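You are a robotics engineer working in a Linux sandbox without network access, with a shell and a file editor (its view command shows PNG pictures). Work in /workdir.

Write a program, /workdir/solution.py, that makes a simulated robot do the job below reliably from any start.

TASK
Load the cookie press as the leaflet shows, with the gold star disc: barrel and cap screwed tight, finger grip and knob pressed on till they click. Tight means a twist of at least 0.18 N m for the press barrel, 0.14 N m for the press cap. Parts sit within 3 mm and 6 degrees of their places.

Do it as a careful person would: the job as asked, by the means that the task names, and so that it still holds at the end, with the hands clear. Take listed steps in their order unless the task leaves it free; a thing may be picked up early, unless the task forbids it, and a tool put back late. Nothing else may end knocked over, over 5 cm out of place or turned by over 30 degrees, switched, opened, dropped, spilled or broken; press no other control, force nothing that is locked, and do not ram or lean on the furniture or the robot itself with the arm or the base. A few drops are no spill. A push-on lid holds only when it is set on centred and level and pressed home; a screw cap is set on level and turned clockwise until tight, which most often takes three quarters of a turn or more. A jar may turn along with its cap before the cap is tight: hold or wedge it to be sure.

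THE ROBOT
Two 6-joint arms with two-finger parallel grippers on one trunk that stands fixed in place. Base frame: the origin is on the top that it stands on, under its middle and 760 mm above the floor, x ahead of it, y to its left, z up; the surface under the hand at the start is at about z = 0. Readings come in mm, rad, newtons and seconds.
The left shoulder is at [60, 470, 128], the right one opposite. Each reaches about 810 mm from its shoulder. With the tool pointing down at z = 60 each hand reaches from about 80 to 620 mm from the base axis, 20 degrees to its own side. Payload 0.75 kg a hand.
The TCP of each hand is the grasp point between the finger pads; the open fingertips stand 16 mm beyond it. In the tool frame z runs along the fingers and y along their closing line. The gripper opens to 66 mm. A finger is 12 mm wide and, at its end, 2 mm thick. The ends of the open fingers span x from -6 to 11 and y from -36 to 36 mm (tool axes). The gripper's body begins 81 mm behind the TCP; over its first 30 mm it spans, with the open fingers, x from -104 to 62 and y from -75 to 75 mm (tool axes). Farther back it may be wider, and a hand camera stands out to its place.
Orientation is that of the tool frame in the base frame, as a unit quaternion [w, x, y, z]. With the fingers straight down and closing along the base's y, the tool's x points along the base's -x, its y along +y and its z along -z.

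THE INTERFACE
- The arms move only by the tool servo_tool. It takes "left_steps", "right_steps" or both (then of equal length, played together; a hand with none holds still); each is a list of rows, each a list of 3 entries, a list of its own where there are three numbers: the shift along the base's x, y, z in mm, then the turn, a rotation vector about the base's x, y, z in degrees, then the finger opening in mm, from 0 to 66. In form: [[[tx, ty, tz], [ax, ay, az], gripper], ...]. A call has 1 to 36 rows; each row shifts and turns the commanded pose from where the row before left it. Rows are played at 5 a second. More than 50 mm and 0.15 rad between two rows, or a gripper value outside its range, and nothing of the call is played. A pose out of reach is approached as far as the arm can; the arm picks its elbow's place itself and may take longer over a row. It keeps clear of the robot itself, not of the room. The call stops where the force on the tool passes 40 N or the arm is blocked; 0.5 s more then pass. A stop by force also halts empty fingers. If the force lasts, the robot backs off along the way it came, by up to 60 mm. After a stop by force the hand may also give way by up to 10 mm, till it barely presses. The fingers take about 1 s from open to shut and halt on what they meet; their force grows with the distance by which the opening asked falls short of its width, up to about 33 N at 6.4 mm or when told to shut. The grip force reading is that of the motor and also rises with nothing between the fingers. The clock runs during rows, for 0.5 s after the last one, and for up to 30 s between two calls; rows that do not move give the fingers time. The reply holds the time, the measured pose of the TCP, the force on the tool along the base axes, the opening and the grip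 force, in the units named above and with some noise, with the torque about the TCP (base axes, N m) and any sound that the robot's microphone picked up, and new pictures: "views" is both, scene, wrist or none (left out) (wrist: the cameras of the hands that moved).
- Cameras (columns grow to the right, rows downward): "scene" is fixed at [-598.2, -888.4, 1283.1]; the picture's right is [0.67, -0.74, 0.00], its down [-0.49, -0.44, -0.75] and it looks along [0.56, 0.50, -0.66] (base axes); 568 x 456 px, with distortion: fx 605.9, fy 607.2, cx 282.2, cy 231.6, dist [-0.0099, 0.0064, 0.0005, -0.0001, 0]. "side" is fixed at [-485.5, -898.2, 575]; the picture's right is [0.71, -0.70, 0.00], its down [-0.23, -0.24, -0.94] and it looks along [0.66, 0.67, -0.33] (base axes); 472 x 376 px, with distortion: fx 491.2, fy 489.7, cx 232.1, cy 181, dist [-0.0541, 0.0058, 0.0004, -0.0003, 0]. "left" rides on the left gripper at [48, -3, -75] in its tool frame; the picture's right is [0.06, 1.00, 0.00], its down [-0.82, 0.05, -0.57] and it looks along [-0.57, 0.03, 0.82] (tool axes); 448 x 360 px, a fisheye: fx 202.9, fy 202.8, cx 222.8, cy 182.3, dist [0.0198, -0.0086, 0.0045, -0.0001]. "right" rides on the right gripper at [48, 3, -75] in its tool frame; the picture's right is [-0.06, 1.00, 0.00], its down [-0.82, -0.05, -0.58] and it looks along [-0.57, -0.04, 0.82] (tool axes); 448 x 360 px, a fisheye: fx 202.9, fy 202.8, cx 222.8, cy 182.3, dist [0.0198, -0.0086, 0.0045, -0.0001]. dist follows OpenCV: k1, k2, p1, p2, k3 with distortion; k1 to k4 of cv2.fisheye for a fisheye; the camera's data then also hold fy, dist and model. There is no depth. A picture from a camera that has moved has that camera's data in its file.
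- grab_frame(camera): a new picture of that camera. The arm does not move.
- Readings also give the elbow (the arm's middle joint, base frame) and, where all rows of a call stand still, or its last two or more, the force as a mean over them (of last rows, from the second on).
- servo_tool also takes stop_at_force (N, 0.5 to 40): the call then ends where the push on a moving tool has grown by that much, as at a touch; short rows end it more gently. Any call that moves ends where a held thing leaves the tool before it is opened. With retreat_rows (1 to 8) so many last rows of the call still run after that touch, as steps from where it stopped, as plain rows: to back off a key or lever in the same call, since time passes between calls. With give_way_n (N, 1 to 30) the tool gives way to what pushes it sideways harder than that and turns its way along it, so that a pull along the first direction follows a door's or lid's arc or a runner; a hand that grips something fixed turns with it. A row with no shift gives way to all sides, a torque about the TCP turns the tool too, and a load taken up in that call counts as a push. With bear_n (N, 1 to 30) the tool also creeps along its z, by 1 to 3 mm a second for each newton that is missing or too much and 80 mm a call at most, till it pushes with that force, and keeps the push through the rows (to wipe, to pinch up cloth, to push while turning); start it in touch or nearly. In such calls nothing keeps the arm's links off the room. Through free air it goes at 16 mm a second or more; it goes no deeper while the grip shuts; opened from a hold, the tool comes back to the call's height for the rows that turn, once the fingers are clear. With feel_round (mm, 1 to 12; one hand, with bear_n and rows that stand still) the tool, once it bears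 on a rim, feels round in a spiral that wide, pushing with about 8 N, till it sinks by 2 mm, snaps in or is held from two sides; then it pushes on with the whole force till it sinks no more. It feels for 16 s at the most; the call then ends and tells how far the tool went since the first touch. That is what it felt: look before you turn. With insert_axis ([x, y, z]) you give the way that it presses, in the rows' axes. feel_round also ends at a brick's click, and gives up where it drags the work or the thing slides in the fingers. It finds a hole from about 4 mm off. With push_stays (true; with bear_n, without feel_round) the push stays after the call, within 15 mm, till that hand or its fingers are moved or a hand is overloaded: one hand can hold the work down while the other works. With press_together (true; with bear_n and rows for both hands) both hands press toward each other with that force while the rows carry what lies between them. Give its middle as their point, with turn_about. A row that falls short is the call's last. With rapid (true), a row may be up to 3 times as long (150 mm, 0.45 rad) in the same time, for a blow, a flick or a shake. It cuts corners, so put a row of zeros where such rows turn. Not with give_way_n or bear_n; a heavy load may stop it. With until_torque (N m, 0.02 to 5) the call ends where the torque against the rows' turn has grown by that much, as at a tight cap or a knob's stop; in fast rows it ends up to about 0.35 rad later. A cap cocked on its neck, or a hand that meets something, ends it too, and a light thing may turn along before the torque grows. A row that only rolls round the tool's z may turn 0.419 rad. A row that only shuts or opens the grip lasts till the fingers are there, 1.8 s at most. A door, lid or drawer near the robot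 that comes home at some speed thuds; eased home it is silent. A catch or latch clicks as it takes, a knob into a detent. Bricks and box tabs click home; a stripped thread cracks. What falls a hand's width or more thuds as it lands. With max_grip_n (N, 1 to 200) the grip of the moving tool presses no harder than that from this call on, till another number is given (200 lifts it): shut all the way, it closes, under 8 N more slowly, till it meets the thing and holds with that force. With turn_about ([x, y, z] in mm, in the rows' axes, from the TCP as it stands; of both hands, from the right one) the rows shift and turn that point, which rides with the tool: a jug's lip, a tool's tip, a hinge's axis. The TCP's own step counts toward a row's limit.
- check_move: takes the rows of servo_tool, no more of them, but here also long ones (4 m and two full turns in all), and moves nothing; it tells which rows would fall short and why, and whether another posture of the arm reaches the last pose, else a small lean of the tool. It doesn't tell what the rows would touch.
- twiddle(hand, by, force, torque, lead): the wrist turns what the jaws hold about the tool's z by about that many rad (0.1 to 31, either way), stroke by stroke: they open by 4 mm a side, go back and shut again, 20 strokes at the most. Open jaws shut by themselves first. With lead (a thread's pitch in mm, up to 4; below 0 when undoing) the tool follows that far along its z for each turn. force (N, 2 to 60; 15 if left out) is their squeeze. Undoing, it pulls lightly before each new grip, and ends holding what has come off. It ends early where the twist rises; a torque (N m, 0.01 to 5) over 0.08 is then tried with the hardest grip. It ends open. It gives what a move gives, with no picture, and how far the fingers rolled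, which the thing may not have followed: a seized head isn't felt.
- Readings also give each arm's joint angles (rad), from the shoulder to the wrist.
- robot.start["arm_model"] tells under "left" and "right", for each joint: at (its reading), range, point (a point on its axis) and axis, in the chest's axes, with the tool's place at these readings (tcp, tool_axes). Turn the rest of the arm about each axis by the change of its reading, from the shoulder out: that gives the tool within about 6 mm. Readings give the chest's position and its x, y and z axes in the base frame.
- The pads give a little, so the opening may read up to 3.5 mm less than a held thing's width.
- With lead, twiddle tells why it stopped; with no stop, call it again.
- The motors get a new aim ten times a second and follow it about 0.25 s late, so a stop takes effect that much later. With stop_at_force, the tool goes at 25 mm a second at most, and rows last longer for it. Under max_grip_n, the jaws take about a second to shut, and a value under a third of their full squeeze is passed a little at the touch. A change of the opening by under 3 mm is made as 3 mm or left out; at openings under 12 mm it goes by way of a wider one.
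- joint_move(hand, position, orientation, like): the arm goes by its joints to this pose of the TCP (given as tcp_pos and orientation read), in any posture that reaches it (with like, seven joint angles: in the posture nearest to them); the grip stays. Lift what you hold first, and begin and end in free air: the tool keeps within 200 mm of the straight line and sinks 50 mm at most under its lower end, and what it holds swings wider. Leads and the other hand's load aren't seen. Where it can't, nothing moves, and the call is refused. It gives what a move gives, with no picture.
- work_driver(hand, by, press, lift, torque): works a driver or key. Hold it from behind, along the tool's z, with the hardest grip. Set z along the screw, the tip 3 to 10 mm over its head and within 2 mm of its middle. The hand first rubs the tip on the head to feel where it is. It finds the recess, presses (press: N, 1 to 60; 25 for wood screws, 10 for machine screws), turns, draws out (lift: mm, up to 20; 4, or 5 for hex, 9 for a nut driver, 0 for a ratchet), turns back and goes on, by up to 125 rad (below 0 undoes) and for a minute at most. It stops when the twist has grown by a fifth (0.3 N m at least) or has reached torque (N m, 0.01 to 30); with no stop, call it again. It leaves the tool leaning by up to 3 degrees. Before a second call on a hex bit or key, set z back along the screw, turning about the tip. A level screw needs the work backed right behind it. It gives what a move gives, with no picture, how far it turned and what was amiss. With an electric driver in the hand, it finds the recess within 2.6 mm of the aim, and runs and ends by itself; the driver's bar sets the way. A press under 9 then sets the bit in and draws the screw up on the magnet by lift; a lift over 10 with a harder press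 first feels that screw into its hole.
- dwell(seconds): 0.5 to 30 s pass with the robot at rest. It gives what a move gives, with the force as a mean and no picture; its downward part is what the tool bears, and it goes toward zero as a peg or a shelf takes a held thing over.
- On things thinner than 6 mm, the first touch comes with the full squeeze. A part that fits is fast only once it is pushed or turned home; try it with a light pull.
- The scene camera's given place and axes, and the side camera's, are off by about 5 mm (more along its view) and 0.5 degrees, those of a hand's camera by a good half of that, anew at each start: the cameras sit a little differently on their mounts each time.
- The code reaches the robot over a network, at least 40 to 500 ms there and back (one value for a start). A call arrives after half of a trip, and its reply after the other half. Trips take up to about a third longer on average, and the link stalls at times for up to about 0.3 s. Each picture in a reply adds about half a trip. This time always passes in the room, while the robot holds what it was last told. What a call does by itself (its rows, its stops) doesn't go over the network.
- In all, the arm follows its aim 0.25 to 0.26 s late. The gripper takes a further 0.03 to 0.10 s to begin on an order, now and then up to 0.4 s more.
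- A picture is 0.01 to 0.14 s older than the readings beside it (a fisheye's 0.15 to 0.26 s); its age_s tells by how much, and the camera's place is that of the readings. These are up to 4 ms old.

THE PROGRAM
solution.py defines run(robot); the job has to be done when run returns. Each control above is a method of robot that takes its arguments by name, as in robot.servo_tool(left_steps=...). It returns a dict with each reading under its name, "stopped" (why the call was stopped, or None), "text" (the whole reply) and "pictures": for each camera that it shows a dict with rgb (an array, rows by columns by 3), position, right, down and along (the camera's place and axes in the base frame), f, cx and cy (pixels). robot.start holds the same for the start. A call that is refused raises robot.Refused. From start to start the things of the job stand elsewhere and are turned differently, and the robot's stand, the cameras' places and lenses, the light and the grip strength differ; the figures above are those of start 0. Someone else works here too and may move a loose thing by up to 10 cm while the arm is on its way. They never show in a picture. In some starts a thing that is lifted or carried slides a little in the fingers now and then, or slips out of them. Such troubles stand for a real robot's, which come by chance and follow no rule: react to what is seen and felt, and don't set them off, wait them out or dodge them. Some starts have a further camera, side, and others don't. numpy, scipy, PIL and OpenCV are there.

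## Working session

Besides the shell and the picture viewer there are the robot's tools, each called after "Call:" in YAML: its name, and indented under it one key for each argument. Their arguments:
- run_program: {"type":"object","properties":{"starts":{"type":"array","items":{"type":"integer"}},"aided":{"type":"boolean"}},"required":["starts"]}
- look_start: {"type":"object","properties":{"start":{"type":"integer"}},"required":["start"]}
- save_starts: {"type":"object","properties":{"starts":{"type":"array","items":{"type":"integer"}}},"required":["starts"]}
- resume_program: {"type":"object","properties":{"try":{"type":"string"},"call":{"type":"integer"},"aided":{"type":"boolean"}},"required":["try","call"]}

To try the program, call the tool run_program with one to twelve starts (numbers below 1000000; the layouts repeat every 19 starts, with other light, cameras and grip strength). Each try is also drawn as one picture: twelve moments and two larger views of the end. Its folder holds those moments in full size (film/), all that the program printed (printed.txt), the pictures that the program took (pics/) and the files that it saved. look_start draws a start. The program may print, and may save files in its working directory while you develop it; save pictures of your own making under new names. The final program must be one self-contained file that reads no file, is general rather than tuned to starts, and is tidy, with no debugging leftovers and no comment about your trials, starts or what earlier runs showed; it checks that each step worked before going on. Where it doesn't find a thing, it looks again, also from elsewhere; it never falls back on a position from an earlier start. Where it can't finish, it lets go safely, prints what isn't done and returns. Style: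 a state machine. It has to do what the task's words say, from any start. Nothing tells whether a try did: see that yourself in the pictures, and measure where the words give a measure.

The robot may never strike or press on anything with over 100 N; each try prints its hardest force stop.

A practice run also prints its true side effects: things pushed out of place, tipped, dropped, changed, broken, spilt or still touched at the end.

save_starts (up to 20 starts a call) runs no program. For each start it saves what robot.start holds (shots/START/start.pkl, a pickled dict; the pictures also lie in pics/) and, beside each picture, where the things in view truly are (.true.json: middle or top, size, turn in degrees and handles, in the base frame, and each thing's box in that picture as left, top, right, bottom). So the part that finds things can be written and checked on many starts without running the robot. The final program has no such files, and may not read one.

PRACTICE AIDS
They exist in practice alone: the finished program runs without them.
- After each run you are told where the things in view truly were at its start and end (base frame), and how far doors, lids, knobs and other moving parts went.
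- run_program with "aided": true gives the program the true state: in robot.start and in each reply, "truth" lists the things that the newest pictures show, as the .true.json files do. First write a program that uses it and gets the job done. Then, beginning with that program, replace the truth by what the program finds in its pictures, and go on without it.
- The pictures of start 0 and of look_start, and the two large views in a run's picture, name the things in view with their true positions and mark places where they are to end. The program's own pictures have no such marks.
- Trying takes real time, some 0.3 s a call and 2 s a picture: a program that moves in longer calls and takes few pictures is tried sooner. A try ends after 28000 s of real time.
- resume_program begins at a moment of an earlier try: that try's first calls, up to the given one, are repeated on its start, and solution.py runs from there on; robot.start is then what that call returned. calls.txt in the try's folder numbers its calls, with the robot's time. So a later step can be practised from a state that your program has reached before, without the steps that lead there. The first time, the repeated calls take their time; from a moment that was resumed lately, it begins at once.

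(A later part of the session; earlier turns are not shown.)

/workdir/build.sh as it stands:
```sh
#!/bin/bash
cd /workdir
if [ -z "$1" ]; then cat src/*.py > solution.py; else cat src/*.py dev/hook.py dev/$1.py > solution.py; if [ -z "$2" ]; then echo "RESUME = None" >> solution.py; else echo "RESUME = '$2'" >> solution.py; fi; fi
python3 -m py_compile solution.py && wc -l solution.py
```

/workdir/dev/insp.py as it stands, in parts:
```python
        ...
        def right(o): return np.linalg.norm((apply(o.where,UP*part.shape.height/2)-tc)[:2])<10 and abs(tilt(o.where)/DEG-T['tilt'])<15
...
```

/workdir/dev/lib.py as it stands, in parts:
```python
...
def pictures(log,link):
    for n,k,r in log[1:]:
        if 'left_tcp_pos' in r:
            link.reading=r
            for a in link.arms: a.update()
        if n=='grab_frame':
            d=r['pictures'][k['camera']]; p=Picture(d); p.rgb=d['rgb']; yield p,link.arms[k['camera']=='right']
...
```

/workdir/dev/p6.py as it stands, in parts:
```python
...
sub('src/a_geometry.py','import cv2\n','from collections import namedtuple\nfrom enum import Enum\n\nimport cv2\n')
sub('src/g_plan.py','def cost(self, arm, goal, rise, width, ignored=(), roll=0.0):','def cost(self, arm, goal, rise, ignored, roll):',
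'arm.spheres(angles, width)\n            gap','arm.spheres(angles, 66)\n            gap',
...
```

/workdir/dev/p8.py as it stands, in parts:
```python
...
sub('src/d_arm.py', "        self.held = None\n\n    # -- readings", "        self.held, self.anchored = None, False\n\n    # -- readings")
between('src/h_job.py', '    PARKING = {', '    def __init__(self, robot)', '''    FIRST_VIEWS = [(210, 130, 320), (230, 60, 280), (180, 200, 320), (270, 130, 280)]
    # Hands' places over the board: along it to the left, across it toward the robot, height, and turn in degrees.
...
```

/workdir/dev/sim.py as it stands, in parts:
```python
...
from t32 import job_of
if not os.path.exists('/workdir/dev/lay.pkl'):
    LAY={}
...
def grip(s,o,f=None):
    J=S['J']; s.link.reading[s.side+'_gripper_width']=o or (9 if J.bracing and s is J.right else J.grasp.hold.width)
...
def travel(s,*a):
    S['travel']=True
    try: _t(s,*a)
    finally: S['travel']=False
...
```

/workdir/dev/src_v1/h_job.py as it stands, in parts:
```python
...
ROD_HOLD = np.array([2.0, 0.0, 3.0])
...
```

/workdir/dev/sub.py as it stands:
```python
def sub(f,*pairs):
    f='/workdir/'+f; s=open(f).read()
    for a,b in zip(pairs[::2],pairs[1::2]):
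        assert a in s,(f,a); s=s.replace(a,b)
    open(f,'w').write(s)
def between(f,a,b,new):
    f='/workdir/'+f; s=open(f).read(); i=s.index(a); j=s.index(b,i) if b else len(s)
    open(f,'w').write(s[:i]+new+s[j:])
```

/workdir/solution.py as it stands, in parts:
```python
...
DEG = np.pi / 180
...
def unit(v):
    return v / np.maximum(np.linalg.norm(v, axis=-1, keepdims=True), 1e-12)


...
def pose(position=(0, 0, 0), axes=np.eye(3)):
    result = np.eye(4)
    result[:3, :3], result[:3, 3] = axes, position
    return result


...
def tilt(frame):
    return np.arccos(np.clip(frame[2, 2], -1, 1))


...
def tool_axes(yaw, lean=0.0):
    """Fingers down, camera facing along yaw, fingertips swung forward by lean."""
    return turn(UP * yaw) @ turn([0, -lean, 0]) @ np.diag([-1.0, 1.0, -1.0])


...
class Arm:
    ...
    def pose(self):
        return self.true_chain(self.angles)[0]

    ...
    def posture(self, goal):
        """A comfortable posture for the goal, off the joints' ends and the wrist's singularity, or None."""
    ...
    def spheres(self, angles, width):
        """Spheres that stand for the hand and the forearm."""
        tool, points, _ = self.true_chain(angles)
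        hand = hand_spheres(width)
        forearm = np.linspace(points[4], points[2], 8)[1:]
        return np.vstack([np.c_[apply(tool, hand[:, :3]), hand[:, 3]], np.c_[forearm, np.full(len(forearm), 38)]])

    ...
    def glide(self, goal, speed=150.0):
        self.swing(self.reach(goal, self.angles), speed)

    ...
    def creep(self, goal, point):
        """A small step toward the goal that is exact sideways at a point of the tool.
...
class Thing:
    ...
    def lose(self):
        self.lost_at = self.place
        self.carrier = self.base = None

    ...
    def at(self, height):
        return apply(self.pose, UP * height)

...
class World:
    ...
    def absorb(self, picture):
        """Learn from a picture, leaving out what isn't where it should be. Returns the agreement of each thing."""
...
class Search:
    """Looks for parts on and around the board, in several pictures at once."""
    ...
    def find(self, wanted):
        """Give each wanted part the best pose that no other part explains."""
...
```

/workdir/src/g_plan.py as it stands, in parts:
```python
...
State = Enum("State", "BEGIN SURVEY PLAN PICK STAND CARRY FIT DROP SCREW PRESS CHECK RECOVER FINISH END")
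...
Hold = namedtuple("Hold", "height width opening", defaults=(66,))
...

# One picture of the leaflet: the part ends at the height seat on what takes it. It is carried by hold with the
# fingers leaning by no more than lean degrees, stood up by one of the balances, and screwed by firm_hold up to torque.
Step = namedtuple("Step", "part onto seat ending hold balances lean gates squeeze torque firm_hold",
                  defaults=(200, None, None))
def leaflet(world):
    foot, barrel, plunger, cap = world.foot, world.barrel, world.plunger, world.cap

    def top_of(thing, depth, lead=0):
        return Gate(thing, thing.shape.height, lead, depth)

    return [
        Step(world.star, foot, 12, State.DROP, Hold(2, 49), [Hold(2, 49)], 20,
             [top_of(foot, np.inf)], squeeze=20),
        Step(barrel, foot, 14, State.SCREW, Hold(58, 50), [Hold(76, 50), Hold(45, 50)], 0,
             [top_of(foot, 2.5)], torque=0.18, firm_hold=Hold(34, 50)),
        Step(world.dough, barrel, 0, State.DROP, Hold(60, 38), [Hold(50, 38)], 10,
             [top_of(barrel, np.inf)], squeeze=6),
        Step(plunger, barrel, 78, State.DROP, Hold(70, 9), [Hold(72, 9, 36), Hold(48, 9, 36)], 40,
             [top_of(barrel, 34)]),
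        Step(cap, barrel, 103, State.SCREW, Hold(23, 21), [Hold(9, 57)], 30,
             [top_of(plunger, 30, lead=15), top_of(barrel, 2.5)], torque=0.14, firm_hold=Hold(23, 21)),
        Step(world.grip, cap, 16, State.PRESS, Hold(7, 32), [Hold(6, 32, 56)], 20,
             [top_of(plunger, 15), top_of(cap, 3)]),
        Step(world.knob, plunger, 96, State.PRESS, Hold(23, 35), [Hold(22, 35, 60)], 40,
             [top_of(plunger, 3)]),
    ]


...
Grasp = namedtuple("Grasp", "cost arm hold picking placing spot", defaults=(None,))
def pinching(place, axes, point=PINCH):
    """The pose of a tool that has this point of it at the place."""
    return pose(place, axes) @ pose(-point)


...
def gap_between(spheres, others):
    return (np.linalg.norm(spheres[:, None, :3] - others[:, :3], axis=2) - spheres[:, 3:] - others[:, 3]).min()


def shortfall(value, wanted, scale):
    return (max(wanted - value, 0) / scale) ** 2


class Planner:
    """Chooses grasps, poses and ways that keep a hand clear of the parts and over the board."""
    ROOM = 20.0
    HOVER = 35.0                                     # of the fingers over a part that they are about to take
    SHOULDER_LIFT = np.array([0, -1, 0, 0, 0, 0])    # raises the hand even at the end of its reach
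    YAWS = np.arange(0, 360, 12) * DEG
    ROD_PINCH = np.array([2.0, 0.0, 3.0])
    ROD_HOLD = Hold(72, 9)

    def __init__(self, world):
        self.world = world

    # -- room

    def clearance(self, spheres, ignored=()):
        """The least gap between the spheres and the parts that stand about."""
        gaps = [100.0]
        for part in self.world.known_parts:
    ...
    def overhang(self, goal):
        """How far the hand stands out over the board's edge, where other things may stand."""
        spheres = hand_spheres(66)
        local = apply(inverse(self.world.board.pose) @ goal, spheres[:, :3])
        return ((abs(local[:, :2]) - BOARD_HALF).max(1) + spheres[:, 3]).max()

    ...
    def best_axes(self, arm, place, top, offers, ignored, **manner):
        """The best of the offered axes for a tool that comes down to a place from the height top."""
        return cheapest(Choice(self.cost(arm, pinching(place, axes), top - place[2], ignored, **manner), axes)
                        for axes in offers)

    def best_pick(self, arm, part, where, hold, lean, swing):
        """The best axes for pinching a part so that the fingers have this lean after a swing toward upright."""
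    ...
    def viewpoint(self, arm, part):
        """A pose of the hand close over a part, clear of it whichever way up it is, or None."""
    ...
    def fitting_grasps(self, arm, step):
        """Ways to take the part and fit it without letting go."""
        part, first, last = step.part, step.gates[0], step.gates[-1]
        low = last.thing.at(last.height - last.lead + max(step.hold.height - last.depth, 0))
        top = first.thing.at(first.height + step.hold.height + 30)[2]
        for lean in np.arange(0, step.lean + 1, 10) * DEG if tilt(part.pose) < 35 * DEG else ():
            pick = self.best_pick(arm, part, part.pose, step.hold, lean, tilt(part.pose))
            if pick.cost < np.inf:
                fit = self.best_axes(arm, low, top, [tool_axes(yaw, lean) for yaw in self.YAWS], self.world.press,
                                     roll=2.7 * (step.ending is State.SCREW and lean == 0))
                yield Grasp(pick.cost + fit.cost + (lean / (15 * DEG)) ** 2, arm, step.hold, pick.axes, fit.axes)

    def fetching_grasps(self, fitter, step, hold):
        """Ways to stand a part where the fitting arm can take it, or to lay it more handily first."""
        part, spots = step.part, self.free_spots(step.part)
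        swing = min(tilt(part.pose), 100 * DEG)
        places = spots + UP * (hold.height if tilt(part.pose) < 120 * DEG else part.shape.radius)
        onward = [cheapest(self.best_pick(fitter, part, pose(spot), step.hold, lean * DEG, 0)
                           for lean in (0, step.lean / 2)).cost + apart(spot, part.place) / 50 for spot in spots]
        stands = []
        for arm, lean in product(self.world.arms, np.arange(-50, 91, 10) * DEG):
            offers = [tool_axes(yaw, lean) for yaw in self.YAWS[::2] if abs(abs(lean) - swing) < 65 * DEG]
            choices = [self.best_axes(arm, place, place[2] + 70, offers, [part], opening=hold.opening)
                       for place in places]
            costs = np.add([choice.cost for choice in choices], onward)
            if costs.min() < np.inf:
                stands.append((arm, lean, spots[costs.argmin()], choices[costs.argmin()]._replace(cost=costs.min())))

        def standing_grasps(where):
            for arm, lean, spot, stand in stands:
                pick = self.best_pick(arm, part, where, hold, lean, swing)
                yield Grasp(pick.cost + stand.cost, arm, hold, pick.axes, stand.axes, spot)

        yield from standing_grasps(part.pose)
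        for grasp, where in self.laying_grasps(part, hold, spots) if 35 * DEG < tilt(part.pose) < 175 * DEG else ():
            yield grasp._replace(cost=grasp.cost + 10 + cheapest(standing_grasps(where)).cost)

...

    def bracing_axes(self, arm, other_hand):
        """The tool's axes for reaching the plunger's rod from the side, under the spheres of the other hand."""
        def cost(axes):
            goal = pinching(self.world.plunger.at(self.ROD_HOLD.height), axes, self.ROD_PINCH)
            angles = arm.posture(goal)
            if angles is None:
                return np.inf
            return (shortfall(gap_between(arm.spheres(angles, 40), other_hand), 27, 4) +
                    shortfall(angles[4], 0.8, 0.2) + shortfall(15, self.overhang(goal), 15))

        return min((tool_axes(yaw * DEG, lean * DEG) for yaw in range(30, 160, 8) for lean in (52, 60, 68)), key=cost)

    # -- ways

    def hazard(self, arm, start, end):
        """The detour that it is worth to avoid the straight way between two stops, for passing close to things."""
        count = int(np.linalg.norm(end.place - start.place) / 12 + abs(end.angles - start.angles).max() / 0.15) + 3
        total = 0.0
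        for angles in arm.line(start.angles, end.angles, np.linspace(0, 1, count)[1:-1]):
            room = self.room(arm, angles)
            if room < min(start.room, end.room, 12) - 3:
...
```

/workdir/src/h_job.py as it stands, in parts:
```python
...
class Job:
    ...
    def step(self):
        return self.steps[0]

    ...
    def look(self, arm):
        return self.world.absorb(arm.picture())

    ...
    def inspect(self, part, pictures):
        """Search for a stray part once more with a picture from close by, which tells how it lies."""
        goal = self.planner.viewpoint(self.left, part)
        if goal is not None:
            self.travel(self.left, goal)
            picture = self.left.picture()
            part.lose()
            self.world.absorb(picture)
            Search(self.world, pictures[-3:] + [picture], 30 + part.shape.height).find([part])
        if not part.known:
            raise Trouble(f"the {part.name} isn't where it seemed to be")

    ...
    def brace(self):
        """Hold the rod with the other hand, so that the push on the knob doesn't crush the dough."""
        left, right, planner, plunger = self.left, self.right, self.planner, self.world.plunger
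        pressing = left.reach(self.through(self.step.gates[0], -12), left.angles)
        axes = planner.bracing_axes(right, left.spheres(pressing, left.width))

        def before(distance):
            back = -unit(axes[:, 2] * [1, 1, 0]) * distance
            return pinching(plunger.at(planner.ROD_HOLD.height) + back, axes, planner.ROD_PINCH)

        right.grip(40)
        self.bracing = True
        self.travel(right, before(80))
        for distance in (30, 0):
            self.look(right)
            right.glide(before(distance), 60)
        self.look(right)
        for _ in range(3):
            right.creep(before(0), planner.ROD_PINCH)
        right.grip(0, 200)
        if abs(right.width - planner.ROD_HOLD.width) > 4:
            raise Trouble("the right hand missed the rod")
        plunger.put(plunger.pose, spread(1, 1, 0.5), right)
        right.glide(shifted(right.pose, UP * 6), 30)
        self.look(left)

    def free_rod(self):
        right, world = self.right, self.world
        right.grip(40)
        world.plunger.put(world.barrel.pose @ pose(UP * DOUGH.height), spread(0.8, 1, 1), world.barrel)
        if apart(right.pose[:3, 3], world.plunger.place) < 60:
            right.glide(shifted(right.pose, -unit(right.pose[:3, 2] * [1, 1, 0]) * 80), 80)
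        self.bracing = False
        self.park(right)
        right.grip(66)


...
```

```bash
cd /workdir; cp -r src dev/src_v3; python3 - <<'E'
import sys; sys.path.insert(0,'/workdir/dev')
from sub import *
sub('src/g_plan.py',
'''# One picture of the leaflet: the part ends at the height seat on what takes it. It is carried by hold with the
# fingers leaning by no more than lean degrees, stood up by one of the balances, and screwed by firm_hold up to torque.
Step = namedtuple("Step", "part onto seat ending hold balances lean gates squeeze torque firm_hold",''',
'''# One picture of the leaflet: the part ends at the height seat on what takes it. It is carried by hold with the fingers
# at one of the leans (degrees, the best first), stood up by one of the balances, and screwed by firm_hold up to torque.
Step = namedtuple("Step", "part onto seat ending hold balances leans gates squeeze torque firm_hold",''',
'[Hold(2, 49)], 20,','[Hold(2, 49)], (0, 10, 20),',
'Hold(45, 50)], 0,','Hold(45, 50)], (0,),',
'[Hold(50, 38)], 10,','[Hold(50, 38)], (0, 10),',
'Hold(48, 9, 36)], 40,','Hold(48, 9, 36)], (0, 10, 20, 30, 40),',
'[Hold(9, 57)], 30,','[Hold(9, 57)], (0, 10, 20, 30),',
'[Hold(6, 32, 56)], 20,','[Hold(6, 32, 56)], (0, 10, 20),',
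'[Hold(22, 35, 60)], 40,','[Hold(22, 35, 60)], (20, 30, 10, 40),',
'''        for lean in np.arange(0, step.lean + 1, 10) * DEG if tilt(part.pose) < 35 * DEG else ():
            pick = self.best_pick(arm, part, part.pose, step.hold, lean, tilt(part.pose))
            if pick.cost < np.inf:
                fit = self.best_axes(arm, low, top, [tool_axes(yaw, lean) for yaw in self.YAWS], self.world.press,
                                     roll=2.7 * (step.ending is State.SCREW and lean == 0))
                yield Grasp(pick.cost + fit.cost + (lean / (15 * DEG)) ** 2, arm, step.hold, pick.axes, fit.axes)
''',
'''        for lean in step.leans if tilt(part.pose) < 35 * DEG else ():
            pick = self.best_pick(arm, part, part.pose, step.hold, lean * DEG, tilt(part.pose))
            if pick.cost < np.inf:
                fit = self.best_axes(arm, low, top, [tool_axes(yaw, lean * DEG) for yaw in self.YAWS], self.world.press,
                                     roll=2.7 * (step.ending is State.SCREW and lean == 0))
                cost = pick.cost + fit.cost + ((lean - step.leans[0]) / 15) ** 2
                yield Grasp(cost, arm, step.hold, pick.axes, fit.axes)
''',
'for lean in (0, step.lean / 2)).cost','for lean in step.leans[:3:2]).cost')
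between('src/g_plan.py','    def bracing_axes','    # -- ways','''    def before_rod(self, axes, distance):
        """The pose of a tool that has this far to go on the level to take the plunger's rod."""
        back = -unit(axes[:, 2] * [1, 1, 0]) * distance
        return pinching(self.world.plunger.at(self.ROD_HOLD.height) + back, axes, self.ROD_PINCH)

    def bracing_axes(self, arm, other_hand):
        """The tool's axes for reaching the plunger's rod from the side, under the spheres of the other hand."""
        def cost(axes):
            goal = self.before_rod(axes, 0)
            angles = arm.posture(goal)
            if angles is None or arm.posture(self.before_rod(axes, self.ROD_APPROACH)) is None:
                return np.inf
            return (shortfall(gap_between(arm.spheres(angles, 40), other_hand), 27, 4) +
                    shortfall(angles[4], 0.8, 0.15) + shortfall(15, self.overhang(goal), 15))

        return min((tool_axes(yaw * DEG, lean * DEG) for yaw in range(30, 160, 8) for lean in (52, 60, 68)), key=cost)

''')
sub('src/g_plan.py','    ROD_HOLD = Hold(72, 9)\n','    ROD_HOLD = Hold(72, 9)\n    ROD_APPROACH = 80.0\n')
between('src/h_job.py','''

        def before(distance):''','''        right.grip(0, 200)''','''
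        right.grip(40)
        self.bracing = True
        self.travel(right, planner.before_rod(axes, planner.ROD_APPROACH))
        for distance in (30, 0):
            self.look(right)
            right.glide(planner.before_rod(axes, distance), 60)
        self.look(right)
        for _ in range(3):
            right.creep(planner.before_rod(axes, 0), planner.ROD_PINCH)
''')
sub('src/h_job.py','-unit(right.pose[:3, 2] * [1, 1, 0]) * 80), 80)','-unit(right.pose[:3, 2] * [1, 1, 0]) * Planner.ROD_APPROACH), 80)')
between('src/h_job.py','''        goal = self.planner.viewpoint(self.left, part)''','''        if not part.known:''','''        for arm in self.link.arms:
            goal = self.planner.viewpoint(arm, part) if arm.anchored else None
            if goal is not None:
                self.travel(arm, goal)
                picture = arm.picture()
                part.lose()
                self.world.absorb(picture)
                Search(self.world, pictures[-3:] + [picture], 30 + part.shape.height).find([part])
                break
''')
E
./build.sh e11; awk 'length>120' solution.py | head -3 | cut -c1-50; cd dev; OMP_NUM_THREADS=1 timeout 560 python3 sim.py 0 19 2 > /tmp/s1.txt & OMP_NUM_THREADS=1 timeout 560 python3 sim.py 1 19 2 > /tmp/s2.txt; wait; cat /tmp/s1.txt /tmp/s2.txt | cut -c1-260
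```

```text
2111 solution.py
        s._r = robot; s.start = robot.start; s.Ref
                    if o and th and th.carrier is 
        _pickle.dump(s.log[:1] + [(n, k, {a: b for
0 18s star:0/r27 barr:0/r21 doug:0/r19 plun:4/r21 cap:1/r20 fing:12/r13 knob:2/r19 
2 21s star:0/r26 barr:0/r21 doug:0/r22 plun:2/r20 cap:0/r24 fing:14/r11 knob:3/r18 
4 23s star:0/r27 barr:0/r21 doug:0/r22 plun:0/r20 cap:0/r23 fing:14/r12 knob:0/r20 
6 23s star:0/r26 barr:0/r21 doug:0/r22 plun:0/r20 cap:0/r19 fing:13/r12 knob:0/r18 
8 23s star:0/r26 barr:0/r21 doug:0/r22 plun:0/r18 cap:0/r18 fing:13/r12 knob:0/r20 
14 22s star:0/r26 barr:0/r21 doug:0/r18 plun:0/r20 cap:0/r22 fing:13/r12 knob:0/r19 
16 23s star:0/r26 barr:0/r20 doug:0/r19 plun:1/r18 cap:0/r19 fing:13/r12 knob:0/r21 
1 23s star:0/r28 barr:0/r21 doug:0/r22 plun:2/r19 cap:0/r26 fing:14/r11 knob:3/r21 
3 23s star:0/r27 barr:0/r21 doug:0/r22 plun:2/r20 cap:0/r22 fing:13/r12 knob:3/r20 
5 20s star:0/r27 barr:0/r21 doug:0/r19 plun:3/r21 cap:0/r19 fing:13/r12 knob:1/r19 
7 18s star:0/r26 barr:0/r21 doug:0/r20 plun:4/r21 cap:1/r20 fing:14/r11 knob:2/r19 
9 21s star:0/r26 barr:0/r21 doug:0/r19 plun:2/r20 cap:0/r21 fing:13/r12 knob:1/r24 
11 23s star:0/r26 barr:0/r21 doug:0/r19 plun:0/r21 cap:0/r21 fing:14/r11 knob:0/r21 
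13 24s star:1/r26 barr:0/r21 doug:0/r22 plun:0/r20 cap:0/r23 fing:13/r11 knob:0/r21 
```

```bash
cd /workdir; cat src/a_geometry.py src/c_picture.py; sed -n 1,99p src/b_shapes.py
```

```text
"""Load the cookie press: star disc, barrel, dough, plunger, cap, finger grip, knob.

The hand cameras do all the measuring. Outlines of the board, the parts and the fingers are matched
to the pictures, and one Kalman filter turns the matches into the places of the parts and the errors
of the two arms. A state machine (Job) then fetches, fits and checks one part after the other.
Lengths are in mm, angles in rad, poses are 4 x 4 matrices in the base frame.
"""
from collections import namedtuple
from enum import Enum
from heapq import heappop, heappush
from itertools import chain, product

import cv2
import numpy as np
from scipy.spatial.transform import Rotation

UP = np.array([0.0, 0.0, 1.0])
DEG = np.pi / 180
BOARD_TOP = 12.0


class Trouble(Exception):
    """A step did not work out."""


class Knock(Trouble):
    """An arm ran into something."""


# ---------------------------------------------------------------- geometry

def unit(v):
    return v / np.maximum(np.linalg.norm(v, axis=-1, keepdims=True), 1e-12)


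def apart(places, other):
    """Distance as seen from above."""
    return np.linalg.norm((places - other)[..., :2], axis=-1)


def turn(vector):
    return cv2.Rodrigues(np.asarray(vector, float))[0]


def turn_of(matrix):
    return Rotation.from_matrix(matrix).as_rotvec()


def pose(position=(0, 0, 0), axes=np.eye(3)):
    result = np.eye(4)
    result[:3, :3], result[:3, 3] = axes, position
    return result


def inverse(frame):
    return pose(-frame[:3, 3] @ frame[:3, :3], frame[:3, :3].T)


def apply(frame, points):
    return np.asarray(points, float) @ frame[:3, :3].T + frame[:3, 3]


def shifted(frame, by):
    return pose(by) @ frame


def turned_about(point, vector):
    return pose(point, turn(vector)) @ pose(-np.asarray(point))


def offset(six):
    """The pose given by a shift and a rotation vector."""
    return pose(six[:3], turn(six[3:]))


def difference(goal, frame):
    """Shift and rotation vector that lead from frame to goal."""
    return np.r_[goal[:3, 3] - frame[:3, 3], turn_of(goal[:3, :3] @ frame[:3, :3].T)]


def twists(point, axes=np.eye(3)):
    """Motions of space, taken at the origin, for shifts along and turns about axes through point."""
    return np.block([[axes, np.cross(point, axes.T).T], [np.zeros((3, 3)), axes]])


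def tilt(frame):
    return np.arccos(np.clip(frame[2, 2], -1, 1))


def righting(frame):
    """The least turn that sets a frame's z upright."""
    return turn(unit(np.cross(frame[:3, 2], UP)) * tilt(frame))


def heading(vector):
    return np.arctan2(vector[1], vector[0])


def wrapped(angle, period=2 * np.pi):
    return (angle + period / 2) % period - period / 2


def tool_axes(yaw, lean=0.0):
    """Fingers down, camera facing along yaw, fingertips swung forward by lean."""
    return turn(UP * yaw) @ turn([0, -lean, 0]) @ np.diag([-1.0, 1.0, -1.0])


def squared_up(matrix):
    left, _, right = np.linalg.svd(matrix)
    return left @ right


class Belief:
    """One Gaussian estimate over all unknowns, handed out in blocks."""

    def __init__(self):
        self.mean = np.zeros(0)
        self.cov = np.zeros((0, 0))

    def add(self, sigma):
        block = slice(len(self.mean), len(self.mean) + len(sigma))
        self.mean = np.pad(self.mean, (0, len(sigma)))
        self.cov = np.pad(self.cov, (0, len(sigma)))
        self.fade(block, 0.0, sigma)
        return block

    def fade(self, block, kept, sigma):
        """Forget a block in part; sigma is its spread once it is wholly forgotten."""
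        self.mean[block] *= kept
        self.cov[block] *= kept
        self.cov[:, block] *= kept
        self.cov[block, block] += (1 - kept ** 2) * np.diag(np.square(sigma))


# ---------------------------------------------------------------- pictures

class Picture:
    """A fisheye picture; its colour is split into lightness, redness and yellowness on a log scale."""
    IMAGE_CIRCLE = 218
    GAMMA = 2.0
    CHANNELS = np.float32([(0.25, 0.5, 0.25), (1, -1, 0), (-1.5, 2.5, -1)]).T / GAMMA

    def __init__(self, data, arm):
        self.arm = arm
        self.focal = np.array([data["f"], data["fy"]])
        self.centre = np.array([data["cx"], data["cy"]])
        self.dist = np.r_[np.asarray(data["dist"], float)[::-1], 1]
        self.light = cv2.GaussianBlur((np.asarray(data["rgb"], np.float32) + 15) ** self.GAMMA, (0, 0), 0.6)
        self.colour = np.log(self.light) @ self.CHANNELS
        rows, columns = np.indices(self.light.shape[:2])
        self.usable = np.hypot(columns - self.centre[0], rows - self.centre[1]) < self.IMAGE_CIRCLE
        self.usable[:3] = self.usable[-3:] = self.usable[:, :3] = self.usable[:, -3:] = False
        self.camera = self.clear = None
        self.locate()

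    def locate(self):
        """Take the camera's pose from the arm's present estimate, and mask the fingers."""
        self.camera = self.arm.camera
        mask = np.zeros(self.usable.shape, np.uint8)
        for side in (-1, 1):
            corners = apply(self.arm.pose, on_finger(FINGER, side, self.arm.width))
            border = np.linspace(corners, np.roll(corners, -1, 0), 8, axis=1).reshape(-1, 3)
            cv2.fillPoly(mask, [np.round(self.project(border)).astype(np.int32)], 1)
        self.clear = self.usable & (cv2.dilate(mask, np.ones((7, 7), np.uint8)) == 0)

    def clear_of(self, parts):
        """A mask of the pixels that show neither the fingers nor any of these parts."""
        mask = self.clear.astype(np.float32)
        for part in parts:
            pixels = self.project(apply(part.pose, part.shape.corners))
            cv2.fillConvexPoly(mask, cv2.convexHull(np.round(pixels).astype(np.int32)), 0)
        return mask

    def project(self, points):
        points = apply(inverse(self.camera), points)
        across = np.hypot(points[..., 0], points[..., 1]) + 1e-9
        angle = np.arctan2(across, points[..., 2])
        spread = angle * np.polyval(self.dist, np.minimum(angle, 1.4) ** 2)
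        return points[..., :2] * (spread / across)[..., None] * self.focal + self.centre

    def trace(self, outline):
        """The pixels of an outline and its normals there."""
        pixels = self.project(outline[:, :3])
        return pixels, unit(self.project(outline[:, :3] + 0.1 * outline[:, 3:6]) - pixels)[:, ::-1] * [1, -1]

    def rays(self, pixels):
        flat = (pixels - self.centre) / self.focal
        angle = spread = np.linalg.norm(flat, axis=-1, keepdims=True) + 1e-12
        for _ in range(5):
            angle = spread / np.polyval(self.dist, angle ** 2)
        return np.concatenate([flat * np.sin(angle) / spread, np.cos(angle)], -1) @ self.camera[:3, :3].T

    @staticmethod
    def sample(pixels, image):
        grid = pixels.reshape(-1, pixels.shape[-2], 2).astype(np.float32)
        values = cv2.remap(image, grid, None, cv2.INTER_LINEAR, borderMode=cv2.BORDER_REPLICATE)
        return values.reshape(pixels.shape[:-1] + image.shape[2:])

    def shows(self, pixels):
        cell = np.clip(np.round(pixels).astype(int), 0, np.array(self.clear.shape[::-1]) - 1)
        return self.clear[cell[..., 1], cell[..., 0]]

    def edge_strength(self, pixels, normals, reach, weights):
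        """How strong an edge is at each half pixel along the normals, to the reach on either side."""
        steps = np.arange(-2 * reach - 2, 2 * reach + 3) / 2
        line = pixels[:, None] + normals[:, None] * steps[:, None]
        along = normals[:, None, ::-1] * [1, -1]
        profile = sum(self.sample(line + along * side, self.light) for side in (-1.2, 0, 1.2))
        change = (profile[:, 4:] - profile[:, :-4]) / np.exp(np.log(profile).mean(1, keepdims=True))
        return np.linalg.norm(change @ self.CHANNELS * weights, axis=-1)

    def find_edges(self, pixels, normals, slide, reach, weights):
        """Slide an outline onto the picture's edges, then snap each point to the best edge within reach.

        Returns how far each point went along its normal, and the strength of its edge.
        """
        span = int(1.5 * slide + reach) + 2
        strength = self.edge_strength(pixels, normals, span, weights)
        points = np.arange(len(pixels))
        steps = np.arange(-int(slide), int(slide) + 1)
        slides = np.stack(np.meshgrid(steps, steps), -1).reshape(-1, 2)
        support = np.tanh(strength / 0.2)[points, np.round(2 * (slides @ normals.T + span)).astype(int)].mean(1)
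        best = slides[np.argmax(support * (1 - 0.2 * np.square(slides).sum(1) / max(slide, 1) ** 2))]
        away = np.arange(1, strength.shape[1] - 1) / 2 - span - (normals @ best)[:, None]
        inner = strength[:, 1:-1]
        peaks = (inner >= strength[:, :-2]) & (inner > strength[:, 2:]) & (abs(away) <= reach) & (inner > 0.04)
        merit = peaks * inner * np.exp(-0.5 * (away / (0.8 * reach)) ** 2)
        peak = merit.argmax(1) + 1
        before, at, after = (strength[points, peak + i] for i in (-1, 0, 1))
        moved = peak / 2 - span + 0.25 * (before - after) / np.minimum(before - 2 * at + after, -1e-9)
        found = merit.max(1) > 0
        return np.where(found, moved, 0), np.where(found, at, 0)


# ---------------------------------------------------------------- shapes
# An outline has one row for each point: position, tangent, outward normal, and how clearly it shows.
# A hull has one row for each cylinder that bounds the shape: radius, bottom and top.

def arc(centre, radius, start, end, count):
    angles = np.linspace(start, end, count)
    return np.c_[np.cos(angles), np.sin(angles)] * radius + centre


def rings(*circles):
    return np.vstack([np.c_[arc((0, 0), radius, 0, 330 * DEG, 12), np.full(12, height)] for radius, height in circles])


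def point_symmetric(*arcs):
    return np.vstack(arcs + tuple(-a for a in arcs))


def placed(where, outline):
    axes = where[:3, :3].T
    return np.c_[apply(where, outline[:, :3]), outline[:, 3:6] @ axes, outline[:, 6:9] @ axes, outline[:, 9]]


class Lathe:
    """A turned part, from its (radius, height) profile taken counter-clockwise.

    creases are corners that show even where both their faces are seen; faint ones often don't show.
    """
    CELLS = 4

    def __init__(self, profile, creases=(), faint=()):
        self.profile = np.array(profile, float)
        self.creases, self.faint = creases, faint
        self.radius, self.height = self.profile.max(0)
        self.corners = rings(*(corner for corner in profile if corner[0]))
        self.hull = np.array([(max(a[0], b[0]), a[1], b[1]) for a, b in zip(profile, profile[1:]) if b[1] > a[1]])
        grid = np.zeros((int(self.height * self.CELLS) + 3, int(self.radius * self.CELLS) + 3), np.uint8)
        cv2.fillPoly(grid, [np.round(self.profile * self.CELLS * 8).astype(np.int32)], 1, shift=3)
        self.solid = cv2.erode(grid, np.ones((3, 3), np.uint8)) > 0

    def contains(self, points):
        column = (np.hypot(points[..., 0], points[..., 1]) * self.CELLS + 0.5).astype(int)
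        row = (points[..., 2] * self.CELLS + 0.5).astype(int)
        rows, columns = self.solid.shape
        return self.solid[np.clip(row, 0, rows - 1), np.minimum(column, columns - 1)] & (row >= 0)

    def outline(self, eye, step):
        runs = np.roll(self.profile, -1, 0) - self.profile
        normals = unit(runs[:, ::-1] * [1, -1])
        distance, bearing = np.hypot(eye[0], eye[1]), heading(eye)
        rows = [np.zeros((0, 10))]

        def sweep(angles, place, tangent, normal, faint):
            out = np.c_[np.cos(angles), np.sin(angles), 0 * angles]
            lifted = [out * v[..., :1] + UP * v[..., 1:] for v in (place, tangent, normal)]
            if not tangent.any():
                lifted[1] = np.cross(UP, out)
            rows.append(np.c_[np.hstack(lifted), np.where(faint, 0.2, 1 + 0 * angles)])

        for i, corner in enumerate(self.profile):
            before, after = normals[i - 1], normals[i]
            if corner[0] > 0 and before[0] * after[1] > before[1] * after[0]:
                count = max(16, int(2 * np.pi * corner[0] / step))
                angles = (np.arange(count) + 0.5) * 2 * np.pi / count
                to_eye = np.c_[distance * np.cos(angles), eye[2] + 0 * angles] - corner
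                faces = (to_eye @ before > 0) * 1 + (to_eye @ after > 0)
                seen = (faces == 1) | ((faces == 2) & (i in self.creases))
                sweep(bearing + angles[seen], corner, np.zeros(2), unit(before + after),
                      (i in self.faint) | (faces[seen] == 2))
            if after[0] > 1e-6:
                cosine = (corner[0] - after[1] * (eye[2] - corner[1]) / after[0]) / distance
                count = max(1, int(np.linalg.norm(runs[i]) / step))
                places = corner + runs[i] * (np.arange(count)[:, None] + 0.5) / count
                for side in (-1, 1) if abs(cosine) < 1 else ():
                    sweep(np.full(count, bearing + side * np.arccos(cosine)), places, unit(runs[i]), after,
                          i in self.faint)
        return np.vstack(rows)


class Prism:
    """A flat part, from its plan taken counter-clockwise."""
    CELLS = 2

    def __init__(self, plan, height, top_only=False):
        self.plan, self.height, self.top_only = np.array(plan, float), height, top_only
        self.radius = np.linalg.norm(self.plan, axis=1).max()
        grid = np.zeros((int(2 * (self.radius + 2) * self.CELLS),) * 2, np.uint8)
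        cv2.fillPoly(grid, [np.round((self.plan + self.radius + 2) * self.CELLS * 8).astype(np.int32)], 1, shift=3)
        self.solid = cv2.erode(grid, np.ones((3, 3), np.uint8)) > 0

    def contains(self, points):
        cell = np.clip(((points[..., :2] + self.radius + 2) * self.CELLS + 0.5).astype(int), 0, len(self.solid) - 1)
        return self.solid[cell[..., 1], cell[..., 0]] & (abs(points[..., 2] - self.height / 2) < self.height / 2 - 0.2)

    def outline(self, eye, step):
        rows = []
        for corner, run in zip(self.plan, np.roll(self.plan, -1, 0) - self.plan):
            count = max(1, int(np.linalg.norm(run) / step))
            places = corner + run * (np.arange(count)[:, None] + 0.5) / count
            normal = unit(run[::-1] * [1, -1])
```

```bash
cd /workdir; cat dev/e11.py; ./build.sh e11; df -h /workdir | tail -1; du -sh runs
```

```text
def run(robot):
    dev_run(Job, robot, RESUME)
2111 solution.py
/dev/vda        252G   11G   71G  14% /
8.8G	runs
```

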